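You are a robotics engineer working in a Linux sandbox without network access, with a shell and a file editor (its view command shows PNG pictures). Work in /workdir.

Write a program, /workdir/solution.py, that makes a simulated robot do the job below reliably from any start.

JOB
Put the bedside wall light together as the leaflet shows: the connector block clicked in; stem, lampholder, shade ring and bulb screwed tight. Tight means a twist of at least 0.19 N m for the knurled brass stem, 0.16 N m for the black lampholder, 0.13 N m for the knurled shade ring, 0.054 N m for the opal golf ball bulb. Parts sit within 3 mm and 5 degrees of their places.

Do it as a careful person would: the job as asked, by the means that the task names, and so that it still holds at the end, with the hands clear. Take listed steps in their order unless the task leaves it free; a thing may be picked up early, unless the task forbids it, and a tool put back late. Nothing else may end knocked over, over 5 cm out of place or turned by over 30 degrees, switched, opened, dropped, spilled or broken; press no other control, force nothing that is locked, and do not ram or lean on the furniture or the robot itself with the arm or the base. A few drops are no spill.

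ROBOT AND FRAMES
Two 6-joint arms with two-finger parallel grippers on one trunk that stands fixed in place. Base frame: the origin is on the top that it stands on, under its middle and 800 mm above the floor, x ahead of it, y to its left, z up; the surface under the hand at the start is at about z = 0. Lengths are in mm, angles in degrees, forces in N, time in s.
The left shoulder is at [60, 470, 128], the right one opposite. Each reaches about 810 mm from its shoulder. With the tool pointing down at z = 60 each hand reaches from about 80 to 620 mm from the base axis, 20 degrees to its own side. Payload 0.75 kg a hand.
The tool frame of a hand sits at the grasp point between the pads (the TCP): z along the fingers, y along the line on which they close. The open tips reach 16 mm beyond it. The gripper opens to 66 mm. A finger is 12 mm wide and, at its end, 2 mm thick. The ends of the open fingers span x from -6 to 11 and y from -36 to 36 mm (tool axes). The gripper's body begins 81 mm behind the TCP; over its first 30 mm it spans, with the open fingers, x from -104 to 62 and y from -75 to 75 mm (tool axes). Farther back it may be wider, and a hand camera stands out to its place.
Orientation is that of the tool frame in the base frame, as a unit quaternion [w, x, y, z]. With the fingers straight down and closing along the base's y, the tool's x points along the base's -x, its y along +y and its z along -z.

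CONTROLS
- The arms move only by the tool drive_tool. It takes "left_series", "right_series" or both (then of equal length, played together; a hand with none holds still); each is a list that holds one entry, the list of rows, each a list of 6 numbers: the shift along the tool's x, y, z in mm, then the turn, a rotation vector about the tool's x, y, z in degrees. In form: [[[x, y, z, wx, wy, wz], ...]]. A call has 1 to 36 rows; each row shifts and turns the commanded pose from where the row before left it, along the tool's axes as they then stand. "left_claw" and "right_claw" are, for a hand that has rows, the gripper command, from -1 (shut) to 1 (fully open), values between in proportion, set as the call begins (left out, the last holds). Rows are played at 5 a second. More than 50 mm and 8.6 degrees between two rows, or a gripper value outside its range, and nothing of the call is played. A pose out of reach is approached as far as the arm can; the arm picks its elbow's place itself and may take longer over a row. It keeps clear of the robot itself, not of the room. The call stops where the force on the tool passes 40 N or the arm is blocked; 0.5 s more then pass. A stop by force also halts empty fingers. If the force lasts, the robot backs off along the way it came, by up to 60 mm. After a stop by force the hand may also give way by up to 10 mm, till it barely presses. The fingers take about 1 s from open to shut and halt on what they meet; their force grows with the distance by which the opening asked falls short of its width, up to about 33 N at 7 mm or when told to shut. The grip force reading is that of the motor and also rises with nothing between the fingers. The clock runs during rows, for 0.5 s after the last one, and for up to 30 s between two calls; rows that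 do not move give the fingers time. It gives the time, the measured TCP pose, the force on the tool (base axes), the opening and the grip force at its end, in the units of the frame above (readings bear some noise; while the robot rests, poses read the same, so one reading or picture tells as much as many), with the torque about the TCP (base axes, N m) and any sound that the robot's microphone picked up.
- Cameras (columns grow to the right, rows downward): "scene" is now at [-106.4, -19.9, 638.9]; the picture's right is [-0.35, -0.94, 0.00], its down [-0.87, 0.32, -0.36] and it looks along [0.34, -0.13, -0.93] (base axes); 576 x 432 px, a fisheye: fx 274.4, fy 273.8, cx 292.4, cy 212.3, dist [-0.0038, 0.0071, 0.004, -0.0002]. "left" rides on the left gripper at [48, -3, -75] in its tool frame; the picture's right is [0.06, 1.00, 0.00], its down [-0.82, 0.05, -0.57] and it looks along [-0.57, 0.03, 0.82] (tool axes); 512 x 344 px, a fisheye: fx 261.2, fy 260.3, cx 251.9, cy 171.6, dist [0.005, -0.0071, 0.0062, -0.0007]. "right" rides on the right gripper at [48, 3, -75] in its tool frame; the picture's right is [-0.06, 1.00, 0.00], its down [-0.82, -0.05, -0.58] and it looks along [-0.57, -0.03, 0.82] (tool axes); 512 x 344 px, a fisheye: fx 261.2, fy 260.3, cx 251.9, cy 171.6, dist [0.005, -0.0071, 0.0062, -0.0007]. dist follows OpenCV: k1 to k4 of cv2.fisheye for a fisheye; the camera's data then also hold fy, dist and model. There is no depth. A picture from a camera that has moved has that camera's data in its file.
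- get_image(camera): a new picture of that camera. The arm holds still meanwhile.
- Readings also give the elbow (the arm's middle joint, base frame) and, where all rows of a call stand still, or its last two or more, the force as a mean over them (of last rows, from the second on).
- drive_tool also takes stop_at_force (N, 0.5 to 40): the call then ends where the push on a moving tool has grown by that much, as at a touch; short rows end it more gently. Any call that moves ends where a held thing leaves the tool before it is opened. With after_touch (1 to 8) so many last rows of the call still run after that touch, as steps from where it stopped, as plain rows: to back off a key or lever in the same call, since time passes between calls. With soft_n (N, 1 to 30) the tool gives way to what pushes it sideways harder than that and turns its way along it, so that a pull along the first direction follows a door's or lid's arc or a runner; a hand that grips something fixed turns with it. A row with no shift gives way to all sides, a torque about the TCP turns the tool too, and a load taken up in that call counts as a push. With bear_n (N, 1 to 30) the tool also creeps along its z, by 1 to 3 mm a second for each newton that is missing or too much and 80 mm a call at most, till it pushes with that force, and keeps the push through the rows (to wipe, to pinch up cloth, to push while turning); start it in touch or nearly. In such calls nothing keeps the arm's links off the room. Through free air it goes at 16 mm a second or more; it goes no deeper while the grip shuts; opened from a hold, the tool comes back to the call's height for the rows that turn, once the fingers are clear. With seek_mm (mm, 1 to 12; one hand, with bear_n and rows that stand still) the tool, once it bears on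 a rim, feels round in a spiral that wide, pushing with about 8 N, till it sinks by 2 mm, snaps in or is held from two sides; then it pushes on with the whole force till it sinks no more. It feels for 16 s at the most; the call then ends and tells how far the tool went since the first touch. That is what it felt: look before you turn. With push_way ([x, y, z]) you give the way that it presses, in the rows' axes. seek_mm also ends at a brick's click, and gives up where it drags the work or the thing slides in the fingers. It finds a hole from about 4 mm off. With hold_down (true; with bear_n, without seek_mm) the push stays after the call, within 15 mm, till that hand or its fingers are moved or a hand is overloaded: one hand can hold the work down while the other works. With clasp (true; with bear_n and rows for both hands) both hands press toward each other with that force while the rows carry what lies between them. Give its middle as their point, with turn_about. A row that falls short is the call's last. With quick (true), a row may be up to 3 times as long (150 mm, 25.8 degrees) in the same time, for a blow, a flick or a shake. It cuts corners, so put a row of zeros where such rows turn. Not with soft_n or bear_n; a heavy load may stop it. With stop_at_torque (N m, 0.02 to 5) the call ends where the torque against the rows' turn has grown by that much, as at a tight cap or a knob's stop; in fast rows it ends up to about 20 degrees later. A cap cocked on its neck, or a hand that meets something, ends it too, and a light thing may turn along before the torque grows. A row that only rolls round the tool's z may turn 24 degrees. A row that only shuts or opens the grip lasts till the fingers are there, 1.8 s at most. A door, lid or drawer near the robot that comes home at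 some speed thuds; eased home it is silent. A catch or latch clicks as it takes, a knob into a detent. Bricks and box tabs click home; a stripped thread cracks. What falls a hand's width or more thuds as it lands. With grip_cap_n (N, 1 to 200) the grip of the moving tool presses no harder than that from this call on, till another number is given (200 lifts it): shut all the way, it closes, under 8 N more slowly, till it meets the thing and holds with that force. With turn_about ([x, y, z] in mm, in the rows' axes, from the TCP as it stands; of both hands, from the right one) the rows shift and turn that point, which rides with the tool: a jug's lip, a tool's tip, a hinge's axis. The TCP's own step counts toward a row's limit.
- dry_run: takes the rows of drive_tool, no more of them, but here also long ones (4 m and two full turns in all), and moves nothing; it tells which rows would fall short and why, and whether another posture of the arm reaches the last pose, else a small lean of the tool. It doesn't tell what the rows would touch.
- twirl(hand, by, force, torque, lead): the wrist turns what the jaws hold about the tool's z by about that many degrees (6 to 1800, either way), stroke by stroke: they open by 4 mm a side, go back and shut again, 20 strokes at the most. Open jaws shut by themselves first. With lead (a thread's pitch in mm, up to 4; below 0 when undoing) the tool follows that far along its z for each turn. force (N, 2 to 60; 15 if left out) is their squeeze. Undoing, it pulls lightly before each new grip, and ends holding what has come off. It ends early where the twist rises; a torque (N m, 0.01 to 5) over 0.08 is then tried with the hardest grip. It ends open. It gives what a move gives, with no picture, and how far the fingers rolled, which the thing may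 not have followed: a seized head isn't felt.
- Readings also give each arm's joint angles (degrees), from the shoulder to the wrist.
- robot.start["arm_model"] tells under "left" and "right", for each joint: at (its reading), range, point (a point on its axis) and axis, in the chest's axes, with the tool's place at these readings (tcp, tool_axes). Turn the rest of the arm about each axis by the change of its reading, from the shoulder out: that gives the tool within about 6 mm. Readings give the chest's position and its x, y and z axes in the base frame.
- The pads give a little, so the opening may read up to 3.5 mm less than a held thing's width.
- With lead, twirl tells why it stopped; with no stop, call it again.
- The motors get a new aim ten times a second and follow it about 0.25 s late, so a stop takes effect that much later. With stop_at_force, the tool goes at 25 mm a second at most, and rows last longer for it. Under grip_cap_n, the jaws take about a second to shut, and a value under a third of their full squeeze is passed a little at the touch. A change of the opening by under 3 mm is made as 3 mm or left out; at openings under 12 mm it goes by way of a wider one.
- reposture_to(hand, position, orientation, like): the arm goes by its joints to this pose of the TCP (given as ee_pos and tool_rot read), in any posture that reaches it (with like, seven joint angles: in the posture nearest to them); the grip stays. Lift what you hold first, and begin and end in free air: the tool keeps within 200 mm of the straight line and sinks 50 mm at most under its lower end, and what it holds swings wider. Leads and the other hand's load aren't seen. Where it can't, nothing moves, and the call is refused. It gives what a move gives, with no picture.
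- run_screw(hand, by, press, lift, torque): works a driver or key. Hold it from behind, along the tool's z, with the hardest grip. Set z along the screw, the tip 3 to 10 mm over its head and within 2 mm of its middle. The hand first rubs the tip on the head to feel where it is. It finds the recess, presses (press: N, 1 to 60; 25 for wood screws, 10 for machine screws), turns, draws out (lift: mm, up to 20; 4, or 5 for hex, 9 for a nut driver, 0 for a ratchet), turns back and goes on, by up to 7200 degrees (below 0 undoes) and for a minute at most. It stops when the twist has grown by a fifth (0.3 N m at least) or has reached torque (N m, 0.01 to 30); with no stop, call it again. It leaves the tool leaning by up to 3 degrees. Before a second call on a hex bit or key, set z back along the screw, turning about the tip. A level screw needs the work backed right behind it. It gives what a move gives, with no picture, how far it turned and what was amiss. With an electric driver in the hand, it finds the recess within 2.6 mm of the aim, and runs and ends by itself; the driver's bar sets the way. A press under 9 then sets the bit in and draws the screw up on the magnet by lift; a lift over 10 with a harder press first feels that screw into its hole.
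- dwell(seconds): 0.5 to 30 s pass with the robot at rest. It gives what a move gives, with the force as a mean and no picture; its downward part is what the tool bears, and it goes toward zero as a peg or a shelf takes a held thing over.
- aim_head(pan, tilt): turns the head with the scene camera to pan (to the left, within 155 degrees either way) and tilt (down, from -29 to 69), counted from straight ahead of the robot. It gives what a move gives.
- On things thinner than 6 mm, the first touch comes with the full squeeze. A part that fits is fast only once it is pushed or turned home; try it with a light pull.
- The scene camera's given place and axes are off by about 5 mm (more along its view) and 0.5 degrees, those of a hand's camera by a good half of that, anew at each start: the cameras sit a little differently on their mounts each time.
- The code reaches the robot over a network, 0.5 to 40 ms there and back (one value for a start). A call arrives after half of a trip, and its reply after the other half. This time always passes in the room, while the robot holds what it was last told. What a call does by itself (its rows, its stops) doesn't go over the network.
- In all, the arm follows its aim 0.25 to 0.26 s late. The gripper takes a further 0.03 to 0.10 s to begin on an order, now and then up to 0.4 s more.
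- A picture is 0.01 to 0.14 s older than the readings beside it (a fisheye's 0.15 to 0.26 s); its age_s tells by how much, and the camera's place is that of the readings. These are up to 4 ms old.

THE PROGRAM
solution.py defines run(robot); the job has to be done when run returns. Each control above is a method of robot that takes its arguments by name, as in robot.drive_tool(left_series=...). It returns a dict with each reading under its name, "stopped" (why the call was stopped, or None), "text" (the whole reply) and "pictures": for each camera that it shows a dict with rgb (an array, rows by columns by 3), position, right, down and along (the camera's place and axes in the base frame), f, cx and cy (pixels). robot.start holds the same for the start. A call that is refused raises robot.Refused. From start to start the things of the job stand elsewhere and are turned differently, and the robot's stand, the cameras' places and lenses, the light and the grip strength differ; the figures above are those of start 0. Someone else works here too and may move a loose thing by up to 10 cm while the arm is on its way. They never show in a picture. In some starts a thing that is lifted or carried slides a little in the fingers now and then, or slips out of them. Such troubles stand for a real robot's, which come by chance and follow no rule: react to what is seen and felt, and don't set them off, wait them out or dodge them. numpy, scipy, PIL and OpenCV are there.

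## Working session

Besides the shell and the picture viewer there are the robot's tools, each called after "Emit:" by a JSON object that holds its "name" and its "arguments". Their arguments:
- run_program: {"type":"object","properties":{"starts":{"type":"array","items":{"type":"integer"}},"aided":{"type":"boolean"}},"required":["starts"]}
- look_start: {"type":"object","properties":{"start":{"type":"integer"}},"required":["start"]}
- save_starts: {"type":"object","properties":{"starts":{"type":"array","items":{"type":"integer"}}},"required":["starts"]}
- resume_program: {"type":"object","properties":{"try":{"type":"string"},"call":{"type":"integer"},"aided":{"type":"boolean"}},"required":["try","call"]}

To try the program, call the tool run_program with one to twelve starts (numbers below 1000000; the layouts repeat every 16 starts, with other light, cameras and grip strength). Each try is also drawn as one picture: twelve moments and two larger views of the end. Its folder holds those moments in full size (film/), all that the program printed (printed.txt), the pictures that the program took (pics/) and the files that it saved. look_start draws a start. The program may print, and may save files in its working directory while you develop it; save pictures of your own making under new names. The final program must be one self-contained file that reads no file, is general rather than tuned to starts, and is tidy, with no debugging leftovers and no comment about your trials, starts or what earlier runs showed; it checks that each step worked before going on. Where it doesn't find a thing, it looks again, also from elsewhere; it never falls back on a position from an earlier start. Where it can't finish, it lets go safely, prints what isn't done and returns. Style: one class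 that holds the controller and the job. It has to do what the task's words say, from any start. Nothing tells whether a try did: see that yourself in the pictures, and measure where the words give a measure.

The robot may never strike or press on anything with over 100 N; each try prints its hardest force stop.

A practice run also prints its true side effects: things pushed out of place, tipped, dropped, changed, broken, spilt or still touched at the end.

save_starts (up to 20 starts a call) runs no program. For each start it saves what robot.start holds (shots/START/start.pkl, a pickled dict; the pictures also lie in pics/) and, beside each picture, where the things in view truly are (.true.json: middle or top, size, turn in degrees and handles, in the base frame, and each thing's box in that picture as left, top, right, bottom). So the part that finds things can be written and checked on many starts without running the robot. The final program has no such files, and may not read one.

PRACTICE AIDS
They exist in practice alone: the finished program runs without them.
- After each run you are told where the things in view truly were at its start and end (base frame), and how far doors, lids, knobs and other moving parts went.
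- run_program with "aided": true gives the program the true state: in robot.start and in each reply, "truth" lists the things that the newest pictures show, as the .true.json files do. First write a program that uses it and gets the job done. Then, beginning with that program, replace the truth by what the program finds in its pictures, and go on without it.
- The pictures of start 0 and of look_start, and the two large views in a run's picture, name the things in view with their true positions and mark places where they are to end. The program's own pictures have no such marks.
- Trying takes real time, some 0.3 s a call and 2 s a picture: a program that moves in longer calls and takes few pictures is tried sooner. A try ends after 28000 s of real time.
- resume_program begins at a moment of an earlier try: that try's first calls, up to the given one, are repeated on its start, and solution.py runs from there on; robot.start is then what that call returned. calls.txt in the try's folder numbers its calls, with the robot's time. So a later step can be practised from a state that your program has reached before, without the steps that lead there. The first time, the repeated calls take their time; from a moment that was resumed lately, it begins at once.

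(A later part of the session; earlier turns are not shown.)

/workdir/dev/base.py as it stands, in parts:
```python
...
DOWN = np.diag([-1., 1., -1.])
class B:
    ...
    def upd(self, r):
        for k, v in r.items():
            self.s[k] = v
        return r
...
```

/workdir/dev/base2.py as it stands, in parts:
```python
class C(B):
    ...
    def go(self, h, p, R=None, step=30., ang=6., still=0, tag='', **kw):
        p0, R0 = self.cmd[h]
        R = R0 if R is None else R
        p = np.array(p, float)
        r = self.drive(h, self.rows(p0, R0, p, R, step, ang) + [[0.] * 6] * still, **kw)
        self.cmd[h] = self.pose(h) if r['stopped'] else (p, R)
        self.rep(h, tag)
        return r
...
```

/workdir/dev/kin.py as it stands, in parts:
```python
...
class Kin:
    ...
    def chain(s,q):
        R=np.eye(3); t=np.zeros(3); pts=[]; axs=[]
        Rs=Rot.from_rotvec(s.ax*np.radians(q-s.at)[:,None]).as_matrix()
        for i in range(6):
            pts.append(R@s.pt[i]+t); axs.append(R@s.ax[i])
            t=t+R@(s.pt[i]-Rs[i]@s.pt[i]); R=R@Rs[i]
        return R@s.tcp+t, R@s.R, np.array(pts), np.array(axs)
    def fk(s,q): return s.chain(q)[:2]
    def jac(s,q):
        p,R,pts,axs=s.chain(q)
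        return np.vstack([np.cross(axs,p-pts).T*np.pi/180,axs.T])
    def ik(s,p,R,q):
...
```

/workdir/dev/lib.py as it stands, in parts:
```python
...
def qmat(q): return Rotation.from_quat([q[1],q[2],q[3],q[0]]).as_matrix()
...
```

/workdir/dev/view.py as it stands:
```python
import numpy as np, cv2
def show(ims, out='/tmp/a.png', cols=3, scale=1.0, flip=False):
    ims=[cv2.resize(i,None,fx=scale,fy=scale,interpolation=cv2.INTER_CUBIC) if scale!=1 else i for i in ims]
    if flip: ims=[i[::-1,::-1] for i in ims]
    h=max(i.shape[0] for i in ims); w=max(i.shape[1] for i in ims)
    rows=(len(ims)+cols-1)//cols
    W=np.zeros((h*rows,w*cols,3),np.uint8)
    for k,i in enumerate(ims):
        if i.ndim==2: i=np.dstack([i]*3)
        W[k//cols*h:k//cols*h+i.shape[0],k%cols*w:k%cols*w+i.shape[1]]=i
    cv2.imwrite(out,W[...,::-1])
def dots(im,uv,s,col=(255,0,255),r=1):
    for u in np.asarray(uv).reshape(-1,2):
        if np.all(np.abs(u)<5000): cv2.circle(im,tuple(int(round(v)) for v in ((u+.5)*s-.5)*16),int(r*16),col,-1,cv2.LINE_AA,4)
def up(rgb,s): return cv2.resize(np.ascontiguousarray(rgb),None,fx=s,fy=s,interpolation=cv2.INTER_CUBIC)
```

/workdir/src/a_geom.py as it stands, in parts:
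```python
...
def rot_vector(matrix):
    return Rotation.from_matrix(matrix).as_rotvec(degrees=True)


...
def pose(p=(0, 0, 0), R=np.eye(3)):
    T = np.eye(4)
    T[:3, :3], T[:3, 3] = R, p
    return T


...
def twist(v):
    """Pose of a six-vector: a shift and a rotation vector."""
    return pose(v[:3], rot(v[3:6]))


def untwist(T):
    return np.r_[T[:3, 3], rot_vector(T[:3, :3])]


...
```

```bash
cd /workdir; cat > dev/err2.py <<'EOF'
exec(open('/workdir/dev/lib.py').read())
from kin import Kin,J
from scipy.optimize import least_squares
M=pickle.load(open('/tmp/ba2.pkl','rb'))
def grav(K,q):
    p,R,pts,axs=K.chain(q)
    cs=[(pts[1]+pts[2])/2,(pts[2]+pts[4])/2,pts[5]+R[:,2]*20+R[:,0]*5]; ms=[.8,.9,.9]; first=[1,2,5]
    return np.array([sum(m*np.cross(c-pts[j],[0,0,-9.81e-3])@axs[j] for c,m,f in zip(cs,ms,first) if j<=f or (f==2 and j<=2)) for j in range(6)])
for run in ('004_start0','004_start6'):
  DD=pickle.load(open(f'/workdir/runs/{run}/log.pkl','rb')); st=DD['start']
  for h in ('left','right'):
    K=Kin(st,h); E=[m for m in M if m[0]==run and m[1]==h]
    lag=np.array([t[3]-t[4] for t in DD['tr'] if t[0]==h and t[1]=='cal']); lag-=lag.mean(0)
    mount=twist(np.mean([untwist(inv(pose(m[2][h+'_ee_pos'],qmat(m[2][h+'_tool_rot'])))@m[3]) for m in E],0))
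    Q=[]
    for m in E:
        T=m[3]@inv(mount); Q.append(K.ik(T[:3,3],T[:3,:3],np.array(m[2][h+'_joint angles'])[J])[0])
    G=np.array([grav(K,q) for q in Q]); 
    print(run,h)
    for name,sp in (('dq+mount',[3]*6+[3]*3+[.3]*3+[1e-4]*18),('+base',[3]*6+[3]*3+[.3]*3+[5]*3+[1e-4]*15),('+baserot',[3]*6+[3]*3+[.3]*3+[5]*3+[1]*3+[1e-4]*12),('+grav',[3]*6+[3]*3+[.3]*3+[1e-4]*6+[1]*6+[1e-4]*6),('+grav+base',[3]*6+[3]*3+[.3]*3+[2]*3+[1e-4]*3+[1]*6+[1e-4]*6),('+all',[3]*6+[3]*3+[.3]*3+[2]*3+[1e-4]*3+[1]*6+[.5]*6)):
      sp=np.array(sp)
      def res(y):
        out=[]; x=y*sp
        for m,q,g,l in zip(E,Q,G,lag):
            C=twist(x[12:18])@pose(*K.fk(q+x[:6]+x[18:24]*g+x[24:]*l))@mount@twist(x[6:12])
            out.append(np.r_[m[4][:3,3]-C[:3,3],3*rot_vector(m[4][:3,:3]@C[:3,:3].T)])
        return np.r_[np.concatenate(out),y*.3]
      r=least_squares(res,np.zeros(30)); R=r.fun[:-30].reshape(-1,6)/[1,1,1,3,3,3]; x=r.x*sp
      print('  %-10s'%name,R.std(0),x[:6],x[6:9],x[12:][sp[12:]>.01])
EOF
python3 dev/err2.py
```

```text
004_start0 left
  dq+mount   [0.45 0.73 0.74 0.07 0.09 0.1 ] [-0.3  -0.92  0.75  1.8  -1.08 -5.5 ] [ 2.79 -0.74 -1.7 ] []
  +base      [0.31 0.23 0.53 0.06 0.09 0.07] [-0.28 -0.2  -0.33  1.78 -0.8  -5.43] [ 2.53 -0.78 -1.75] [-1.38  3.33  0.66]
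  +baserot   [0.2  0.15 0.26 0.05 0.08 0.06] [-0.02 -0.22 -0.26  1.44 -0.8  -5.48] [ 2.42 -0.93 -1.83] [-0.8   1.58  2.59 -0.21  0.35  0.33]
  +grav      [0.36 0.57 0.49 0.08 0.15 0.08] [-0.32 -1.29  3.    1.86 -1.05 -5.53] [ 2.7  -1.01 -1.43] [ 0.    0.04 -0.57  0.36 -0.1   0.78]
  +grav+base [0.26 0.23 0.49 0.05 0.1  0.07] [-0.31 -0.55  1.58  1.81 -0.73 -5.47] [ 2.53 -0.68 -1.91] [-1.2   2.38 -0.68  0.    0.01 -0.44  0.08  0.16  0.12]
  +all       [0.24 0.22 0.43 0.06 0.09 0.07] [-0.3  -0.4   1.64  1.82 -0.76 -5.48] [ 2.51 -0.59 -2.13] [-1.19  2.55 -0.61 -0.    0.   -0.46  0.05  0.1   0.2   0.09  0.01  0.1   0.01  0.1   0.02]
004_start0 right
  dq+mount   [0.25 0.26 0.39 0.07 0.12 0.06] [-0.    0.29 -0.44 -0.7   0.68  2.25] [ 3.35 -0.87 -1.37] []
  +base      [0.25 0.16 0.29 0.06 0.1  0.06] [ 0.21  0.04 -0.24 -0.69  0.73  2.46] [ 3.38 -0.82 -1.46] [ 2.14  0.19 -1.23]
  +baserot   [0.24 0.15 0.28 0.05 0.06 0.06] [-0.02  0.58 -0.18 -0.75  0.7   2.46] [ 3.37 -0.98 -1.27] [ 0.51  1.41  3.43  0.55 -0.18  0.23]
  +grav      [0.24 0.24 0.3  0.08 0.08 0.06] [ 0.    0.61 -0.37 -0.72  0.59  2.26] [ 3.33 -0.54 -1.78] [ 0.   -0.04 -0.   -0.36 -0.21  0.06]
  +grav+base [0.24 0.16 0.28 0.05 0.07 0.06] [ 0.2   0.3   0.13 -0.7   0.68  2.45] [ 3.36 -0.48 -1.88] [ 1.91 -0.01 -1.28  0.   -0.02 -0.1  -0.31 -0.18 -0.01]
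  +all       [0.24 0.14 0.23 0.04 0.07 0.06] [ 0.17  0.21  0.63 -0.7   0.68  2.42] [ 3.37 -0.41 -2.03] [ 1.75  0.17 -1.5  -0.   -0.02 -0.22 -0.3  -0.16 -0.02  0.03  0.02  0.04 -0.04  0.08  0.03]
004_start6 left
  dq+mount   [0.53 0.94 0.54 0.15 0.1  0.13] [ 0.32  0.88 -1.65 -2.2   2.18 -2.72] [-0.85  1.77  1.25] []
  +base      [0.22 0.25 0.4  0.08 0.08 0.06] [ 0.7   0.22 -0.56 -2.17  1.81 -2.39] [-0.58  1.53  1.69] [ 4.55 -1.66  0.39]
  +baserot   [0.21 0.22 0.25 0.08 0.08 0.04] [ 0.34  0.07 -0.52 -2.38  1.83 -2.41] [-0.63  1.52  1.52] [ 0.57 -1.97  0.45 -0.02  0.27 -0.31]
  +grav      [0.47 0.81 0.44 0.22 0.08 0.11] [ 0.33  1.16 -1.95 -2.23  2.17 -2.7 ] [-0.8   1.9   1.11] [-0.   -0.03  0.07 -0.27  0.4  -0.96]
  +grav+base [0.21 0.24 0.38 0.08 0.08 0.06] [ 0.68  0.18  0.31 -2.16  1.83 -2.42] [-0.58  1.45  1.77] [ 4.5  -1.94  0.19  0.   -0.   -0.21  0.11  0.2  -0.11]
  +all       [0.21 0.25 0.33 0.08 0.08 0.06] [ 0.67  0.04 -0.01 -2.16  1.82 -2.43] [-0.58  1.46  1.72] [ 4.39 -1.97  0.23 -0.    0.01 -0.13  0.08  0.13 -0.17  0.02  0.03  0.04  0.04  0.04 -0.01]
004_start6 right
  dq+mount   [0.37 0.53 0.33 0.16 0.11 0.1 ] [ 0.7  -0.62  1.2  -0.74 -2.73  1.76] [-1.68 -0.75  5.48] []
  +base      [0.31 0.22 0.23 0.09 0.11 0.09] [ 0.22 -0.33  0.85 -0.75 -2.68  1.31] [-1.74 -0.6   5.34] [-4.33  0.45  0.44]
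  +baserot   [0.3  0.2  0.21 0.07 0.08 0.09] [ 0.5   0.34  0.92 -0.72 -2.73  1.31] [-1.75 -0.75  5.57] [-1.29  2.16  5.64  0.62 -0.31 -0.27]
  +grav      [0.37 0.55 0.25 0.15 0.1  0.1 ] [ 0.7  -0.62  2.5  -0.75 -2.76  1.76] [-1.65 -0.67  5.35] [-0.   -0.   -0.33 -0.13  0.08  0.2 ]
  +grav+base [0.31 0.23 0.21 0.08 0.08 0.09] [ 0.25 -0.07  1.62 -0.77 -2.66  1.34] [-1.74 -0.23  4.86] [-4.23  0.15 -0.06  0.   -0.02 -0.22 -0.35  0.07  0.32]
  +all       [0.27 0.23 0.21 0.07 0.08 0.09] [ 0.24 -0.12  1.82 -0.76 -2.66  1.33] [-1.74 -0.1   4.68] [-4.32  0.17 -0.25 -0.   -0.02 -0.27 -0.31  0.09  0.31  0.1   0.02  0.04 -0.06  0.03  0.03]
```

```bash
cd /workdir
cat > dev/lag.py <<'EOF'
exec(open('/workdir/dev/lib.py').read())
from kin import Kin,J
def grav(K,q):
    p,R,pts,axs=K.chain(q)
    cs=[(pts[1]+pts[2])/2,(pts[2]+pts[4])/2,pts[5]+R[:,2]*20]; ms=[.8,.9,.9]; last=[1,2,5]
    return np.array([sum(m*np.cross(c-pts[j],[0,0,-9.81e-3])@axs[j] for c,m,f in zip(cs,ms,last) if j<=f) for j in range(6)])
W=np.full((2*400,3*560,3),255,np.uint8)
for run in ('004_start0','004_start6'):
  DD=pickle.load(open(f'/workdir/runs/{run}/log.pkl','rb')); st=DD['start']
  for h in ('left','right'):
    K=Kin(st,h); tr=[t for t in DD['tr'] if t[0]==h]
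    for a,b in zip(tr,tr[1:]):
        g=grav(K,b[3]); d=b[3]-a[3]; lag=b[3]-b[4]
        for j in range(6):
            if abs(d[j])>.25:
                x=g[j]/[1,10,6,1,1,1][j]*(500 if j in(1,2) else 250)+(0 if j in (1,2) else 280) if j not in (0,5) else 280+d[j]*3
                col=((255,0,0) if d[j]>0 else (0,0,255)); y=300-lag[j]*90 if j in(1,2) else 200-lag[j]*200
                cv2.circle(W,(int(np.clip(x,0,559))+j%3*560,int(y)+j//3*400),4 if abs(d[j])>2 else 2,col,-1 if h=='left' else 1)
for j in range(6):
    for v in (-1,-.5,0,.5,1,2,3):
        y=int(300-v*90 if j in(1,2) else 200-v*200)
        if 0<=y<400: cv2.line(W,(j%3*560,y+j//3*400),(j%3*560+540,y+j//3*400),(180,180,180)); cv2.putText(W,str(v),(j%3*560,y+j//3*400+12),0,.4,(0,0,0))
show([W],cols=1)
EOF
python3 dev/lag.py
```

```text
(no output)
```

View /tmp/a.png

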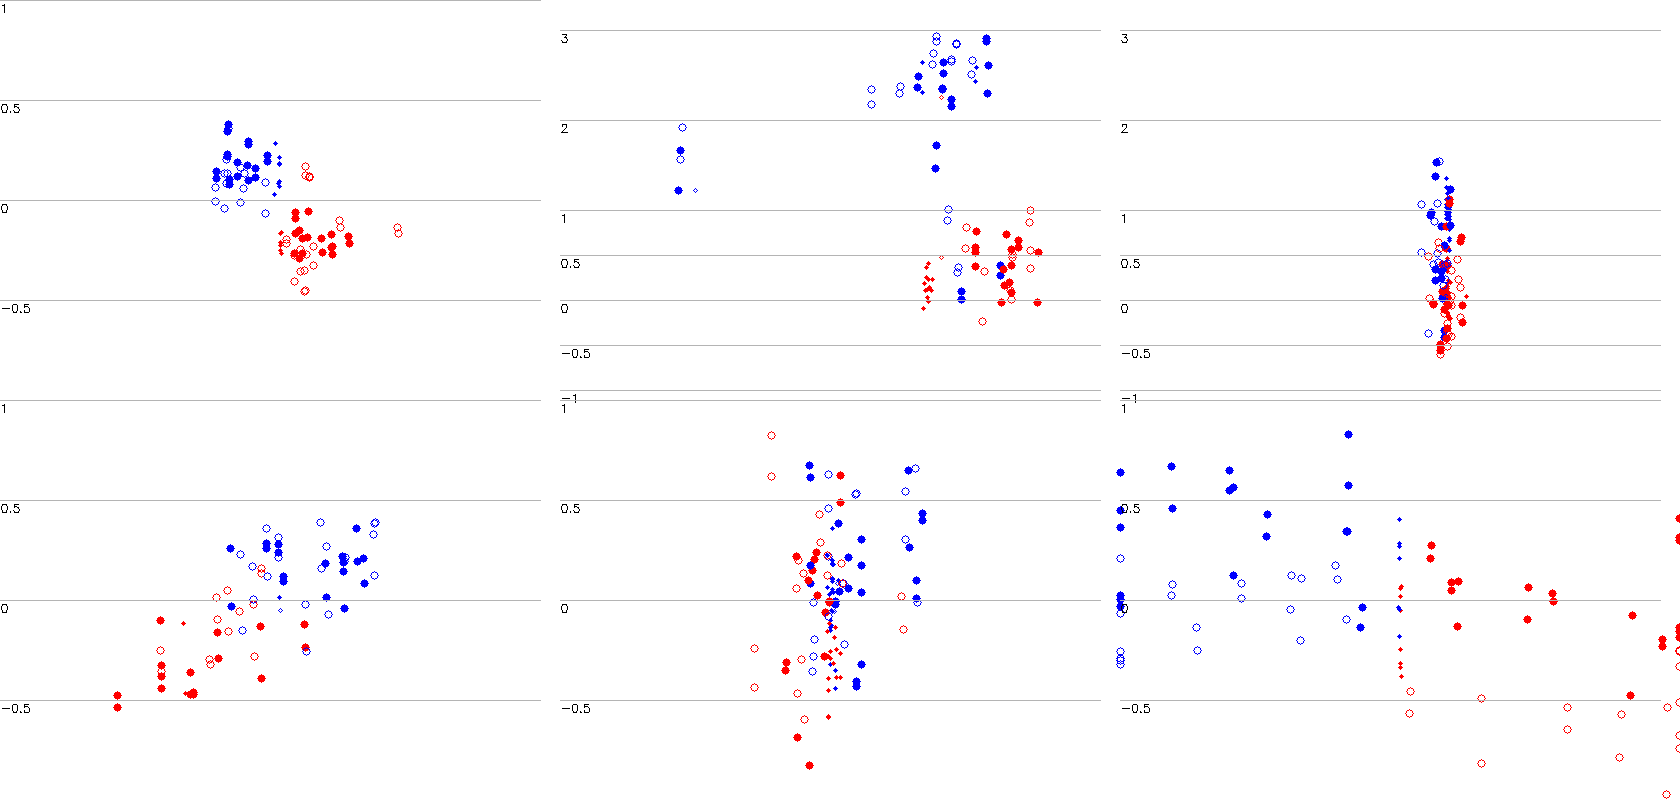

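```bash
cd /workdir; cat > dev/e3.py <<'EOF'
def run(robot):
    np.set_printoptions(suppress=True, linewidth=200)
    b = C(robot); b.rep = lambda *a: None
    b.go('right', [230, -330, 200], DOWN)
    out = []
    h = 'left'; K = b.K[h]
    def qq():
        q0 = np.array(b.s[h + '_joint angles'])[J]; p, R = b.pose(h); p0, R0 = K.fk(q0); Jm = K.jac(q0)
        w = np.r_[[1 / .1] * 3, [1 / .05] * 3]
        A = np.vstack([Jm * w[:, None], np.eye(6) / .04])
        return q0 + np.linalg.lstsq(A, np.r_[np.r_[p - p0, Rot.from_matrix(R @ R0.T).as_rotvec(degrees=True)] * w, np.zeros(6)], rcond=None)[0]
    def rec(tag):
        out.append((tag, b.s['time'], qq(), b.qc(h), b.s[h + '_wrist_force'], b.s[h + '_moment']))
    for tgt in ([260, -10, 120], [250, 200, 100]):
        b.go(h, [tgt[0], tgt[1], 200], DOWN); b.go(h, tgt, DOWN); rec('go')
        for i in range(3):
            b.upd(robot.dwell(seconds=2.)); rec('dwell')
        qc = b.qc(h); step = np.array([.08, .3, .15, .1, .1, .1])
        for sg, n in ((1, 8), (-1, 22), (1, 22), (-1, 6)):
            for i in range(n):
                qc = qc + sg * step
                b.go(h, *K.fk(qc), still=1); rec('step')
            for i in range(2):
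                b.upd(robot.dwell(seconds=3.)); rec('dwell')
    pickle.dump(out, open('log.pkl', 'wb'))
EOF
cat dev/base.py dev/kin.py dev/base2.py dev/e3.py > solution.py
```

```text
(no output)
```

Emit:
{"name": "run_program", "arguments": {"starts": [16]}}

```text
start 16: the program ran to its end; ended at 185 s after 143 calls; force stops 0; side effects: none; picture: runs/005_start16/film.png
truly, at the start (base frame, mm): brass wall light cover middle [245.0, 200.0, 25.0], turned -90.0 degrees; brass lampholder cup middle [325.0, 123.0, 20.0], turned -23.0 degrees; enamel dish shade middle [305.0, -205.0, 25.0], turned -90.0 degrees; lever connector block middle [151.0, 187.0, 19.0], turned -117.0 degrees; knurled brass stem middle [154.0, 0.0, 25.0], turned -1.0 degrees; black lampholder middle [361.0, 205.0, 31.0], turned 139.0 degrees; knurled shade ring middle [261.0, -323.0, 19.0], turned -8.0 degrees; opal golf ball bulb middle [370.0, -323.0, 30.0], turned 170.0 degrees; arbor press ram middle [475.0, -330.0, 190.0], slid to -0.0 (shut 0.0, open 40.0); oak wall light pattress middle [260.0, -10.0, 40.0], turned -90.0 degrees; wall kit board middle [260.0, -10.0, 14.0], turned -90.0 degrees; arbor press lever middle [525.0, -378.0, 308.0], turned to -0.0 degrees (shut 0.0, open 100.0); bedside wall light leaflet middle [524.0, 12.0, 133.0], turned -90.0 degrees; fluted dowel middle [475.0, -330.0, 82.0], slid to 0.0 (shut 0.0, open 25.0); dowel joint block middle [475.0, -330.0, 50.0], turned -90.0 degrees; drill driver chuck middle [337.0, 410.0, 208.0], turned to -0.0 degrees (shut 0.0, open 360.0)
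truly, at the end (base frame, mm): brass wall light cover middle [245.0, 200.0, 25.0], turned -90.0 degrees; brass lampholder cup middle [325.0, 123.0, 20.0], turned -23.0 degrees; enamel dish shade middle [305.0, -205.0, 25.0], turned -90.0 degrees; lever connector block middle [151.0, 187.0, 19.0], turned -117.0 degrees; knurled brass stem middle [154.0, 0.0, 25.0], turned -1.0 degrees; black lampholder middle [361.0, 205.0, 31.0], turned 139.0 degrees; knurled shade ring middle [261.0, -323.0, 19.0], turned -8.0 degrees; opal golf ball bulb middle [370.0, -323.0, 30.0], turned 170.0 degrees; oak wall light pattress middle [260.0, -10.0, 40.0], turned -90.0 degrees; wall kit board middle [260.0, -10.0, 14.0], turned -90.0 degrees; arbor press ram middle [475.0, -330.0, 190.0], slid to -0.0 (shut 0.0, open 40.0); drill driver chuck middle [337.0, 410.0, 208.0], turned to -0.0 degrees (shut 0.0, open 360.0); fluted dowel middle [475.0, -330.0, 82.0], slid to 0.0 (shut 0.0, open 25.0); drill driver battery release button middle [406.0, 410.0, 38.0], slid to -0.0 (shut 0.0, open 4.0); dowel joint block middle [475.0, -330.0, 50.0], turned -90.0 degrees; glue gun switch middle [250.0, -620.0, 149.0], turned to -8.0 degrees (shut -8.0, open 8.0)
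truly, parts that move: arbor press ram slides from 0 (shut) to 40 (open) mm: -0 at the start, -0 to -0 on the way, -0 at the end; arbor press lever turns from 0 (shut) to 100 (open) degrees: -0 at the start, -0 to -0 on the way, -0 at the end; fluted dowel slides from 0 (shut) to 25 (open) mm: 0 at the start, 0 to 0 on the way, 0 at the end; drill driver chuck turns from 0 (shut) to 360 (open) degrees: -0 at the start, -0 to -0 on the way, -0 at the end; glue gun switch turns from -8 (shut) to 8 (open) degrees: -8 at the start, -8 to -8 on the way, -8 at the end; glue gun trigger slides from 0 (shut) to 12 (open) mm: -0 at the start, -0 to -0 on the way, -0 at the end; drill driver trigger slides from 0 (shut) to 8 (open) mm: -0 at the start, -0 to -0 on the way, -0 at the end; drill driver battery release button slides from 0 (shut) to 4 (open) mm: -0 at the start, -0 to -0 on the way, -0 at the end
```

```bash
cd /workdir; python3 - <<'EOF'
exec(open('/workdir/dev/lib.py').read())
O=pickle.load(open(glob.glob('runs/*_start16/log.pkl')[0],'rb'))
W=np.full((2*400,3*560,3),255,np.uint8)
for j in range(6):
    sc=60 if j==1 else 120
    for part,O1 in enumerate((O[:len(O)//2],O[len(O)//2:])):
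        q=np.array([o[2][j] for o in O1]); c=np.array([o[3][j] for o in O1]); c0=c.mean()
        for i,o in enumerate(O1):
            x=j%3*560+10+int(i*3.8)+part*275; y0=j//3*400+(230 if j==1 else 200)
            cv2.circle(W,(x,int(y0-(c[i]-c0)*sc*.9)),1,(0,0,0),-1); cv2.circle(W,(x,int(y0-(q[i]-c0)*sc*.9)),2,(255,0,0) if o[0]=='step' else (0,0,255),-1)
show([W],cols=1)
for o in O[:4]+O[30:40]: print(o[0],o[1],o[2]-o[3],o[4],o[5])
EOF
```

```text
go 4.2 [-0.1   1.43 -0.92 -0.06  0.76 -0.12] [4.5, -9.0, 0.7] [0.15, 0.1, -0.02]
dwell 6.7 [-0.09  1.36 -0.76 -0.04  0.6  -0.11] [4.0, -8.5, 1.0] [0.13, 0.09, -0.04]
dwell 9.2 [-0.07  1.31 -0.7  -0.04  0.59 -0.05] [3.0, -7.1, 0.6] [0.12, 0.1, -0.01]
dwell 11.7 [-0.06  1.25 -0.64 -0.04  0.53 -0.04] [3.3, -6.5, 0.7] [0.08, 0.09, -0.02]
step 41.6 [ 0.23  1.4   0.37  0.06 -0.2   0.46] [5.2, -12.9, 2.5] [0.2, 0.16, 0.04]
step 42.5 [0.21 1.65 0.19 0.14 0.07 0.46] [2.6, -6.7, -0.4] [0.15, 0.09, 0.03]
step 43.4 [ 0.24  1.71  0.29 -0.04  0.09  0.06] [1.7, -5.0, -1.4] [0.12, 0.15, 0.06]
step 44.4 [ 0.33  1.77  0.34 -0.37  0.17  0.07] [0.3, -1.2, -3.1] [0.02, 0.06, -0.04]
step 45.3 [ 0.23  1.89 -0.19 -0.13  0.33 -0.03] [3.4, -7.5, -0.9] [0.05, 0.05, 0.04]
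step 46.2 [ 0.18  1.98 -0.1  -0.02  0.43 -0.04] [0.3, -3.1, -1.6] [-0.04, 0.02, 0.02]
dwell 49.7 [ 0.16  1.8  -0.19 -0.02  0.4  -0.01] [2.0, -5.6, -1.0] [0.05, 0.03, 0.02]
dwell 53.2 [ 0.12  1.65 -0.25 -0.04  0.4  -0.02] [1.7, -5.2, -0.8] [0.05, 0.06, 0.01]
step 54.1 [ 0.05  1.34 -0.07 -0.12 -0.09 -0.12] [5.9, -11.6, 2.5] [0.17, 0.1, 0.03]
step 55.0 [-0.04  1.03 -0.08 -0.24 -0.23 -0.22] [3.6, -6.6, 1.2] [-0.07, 0.0, 0.01]
```

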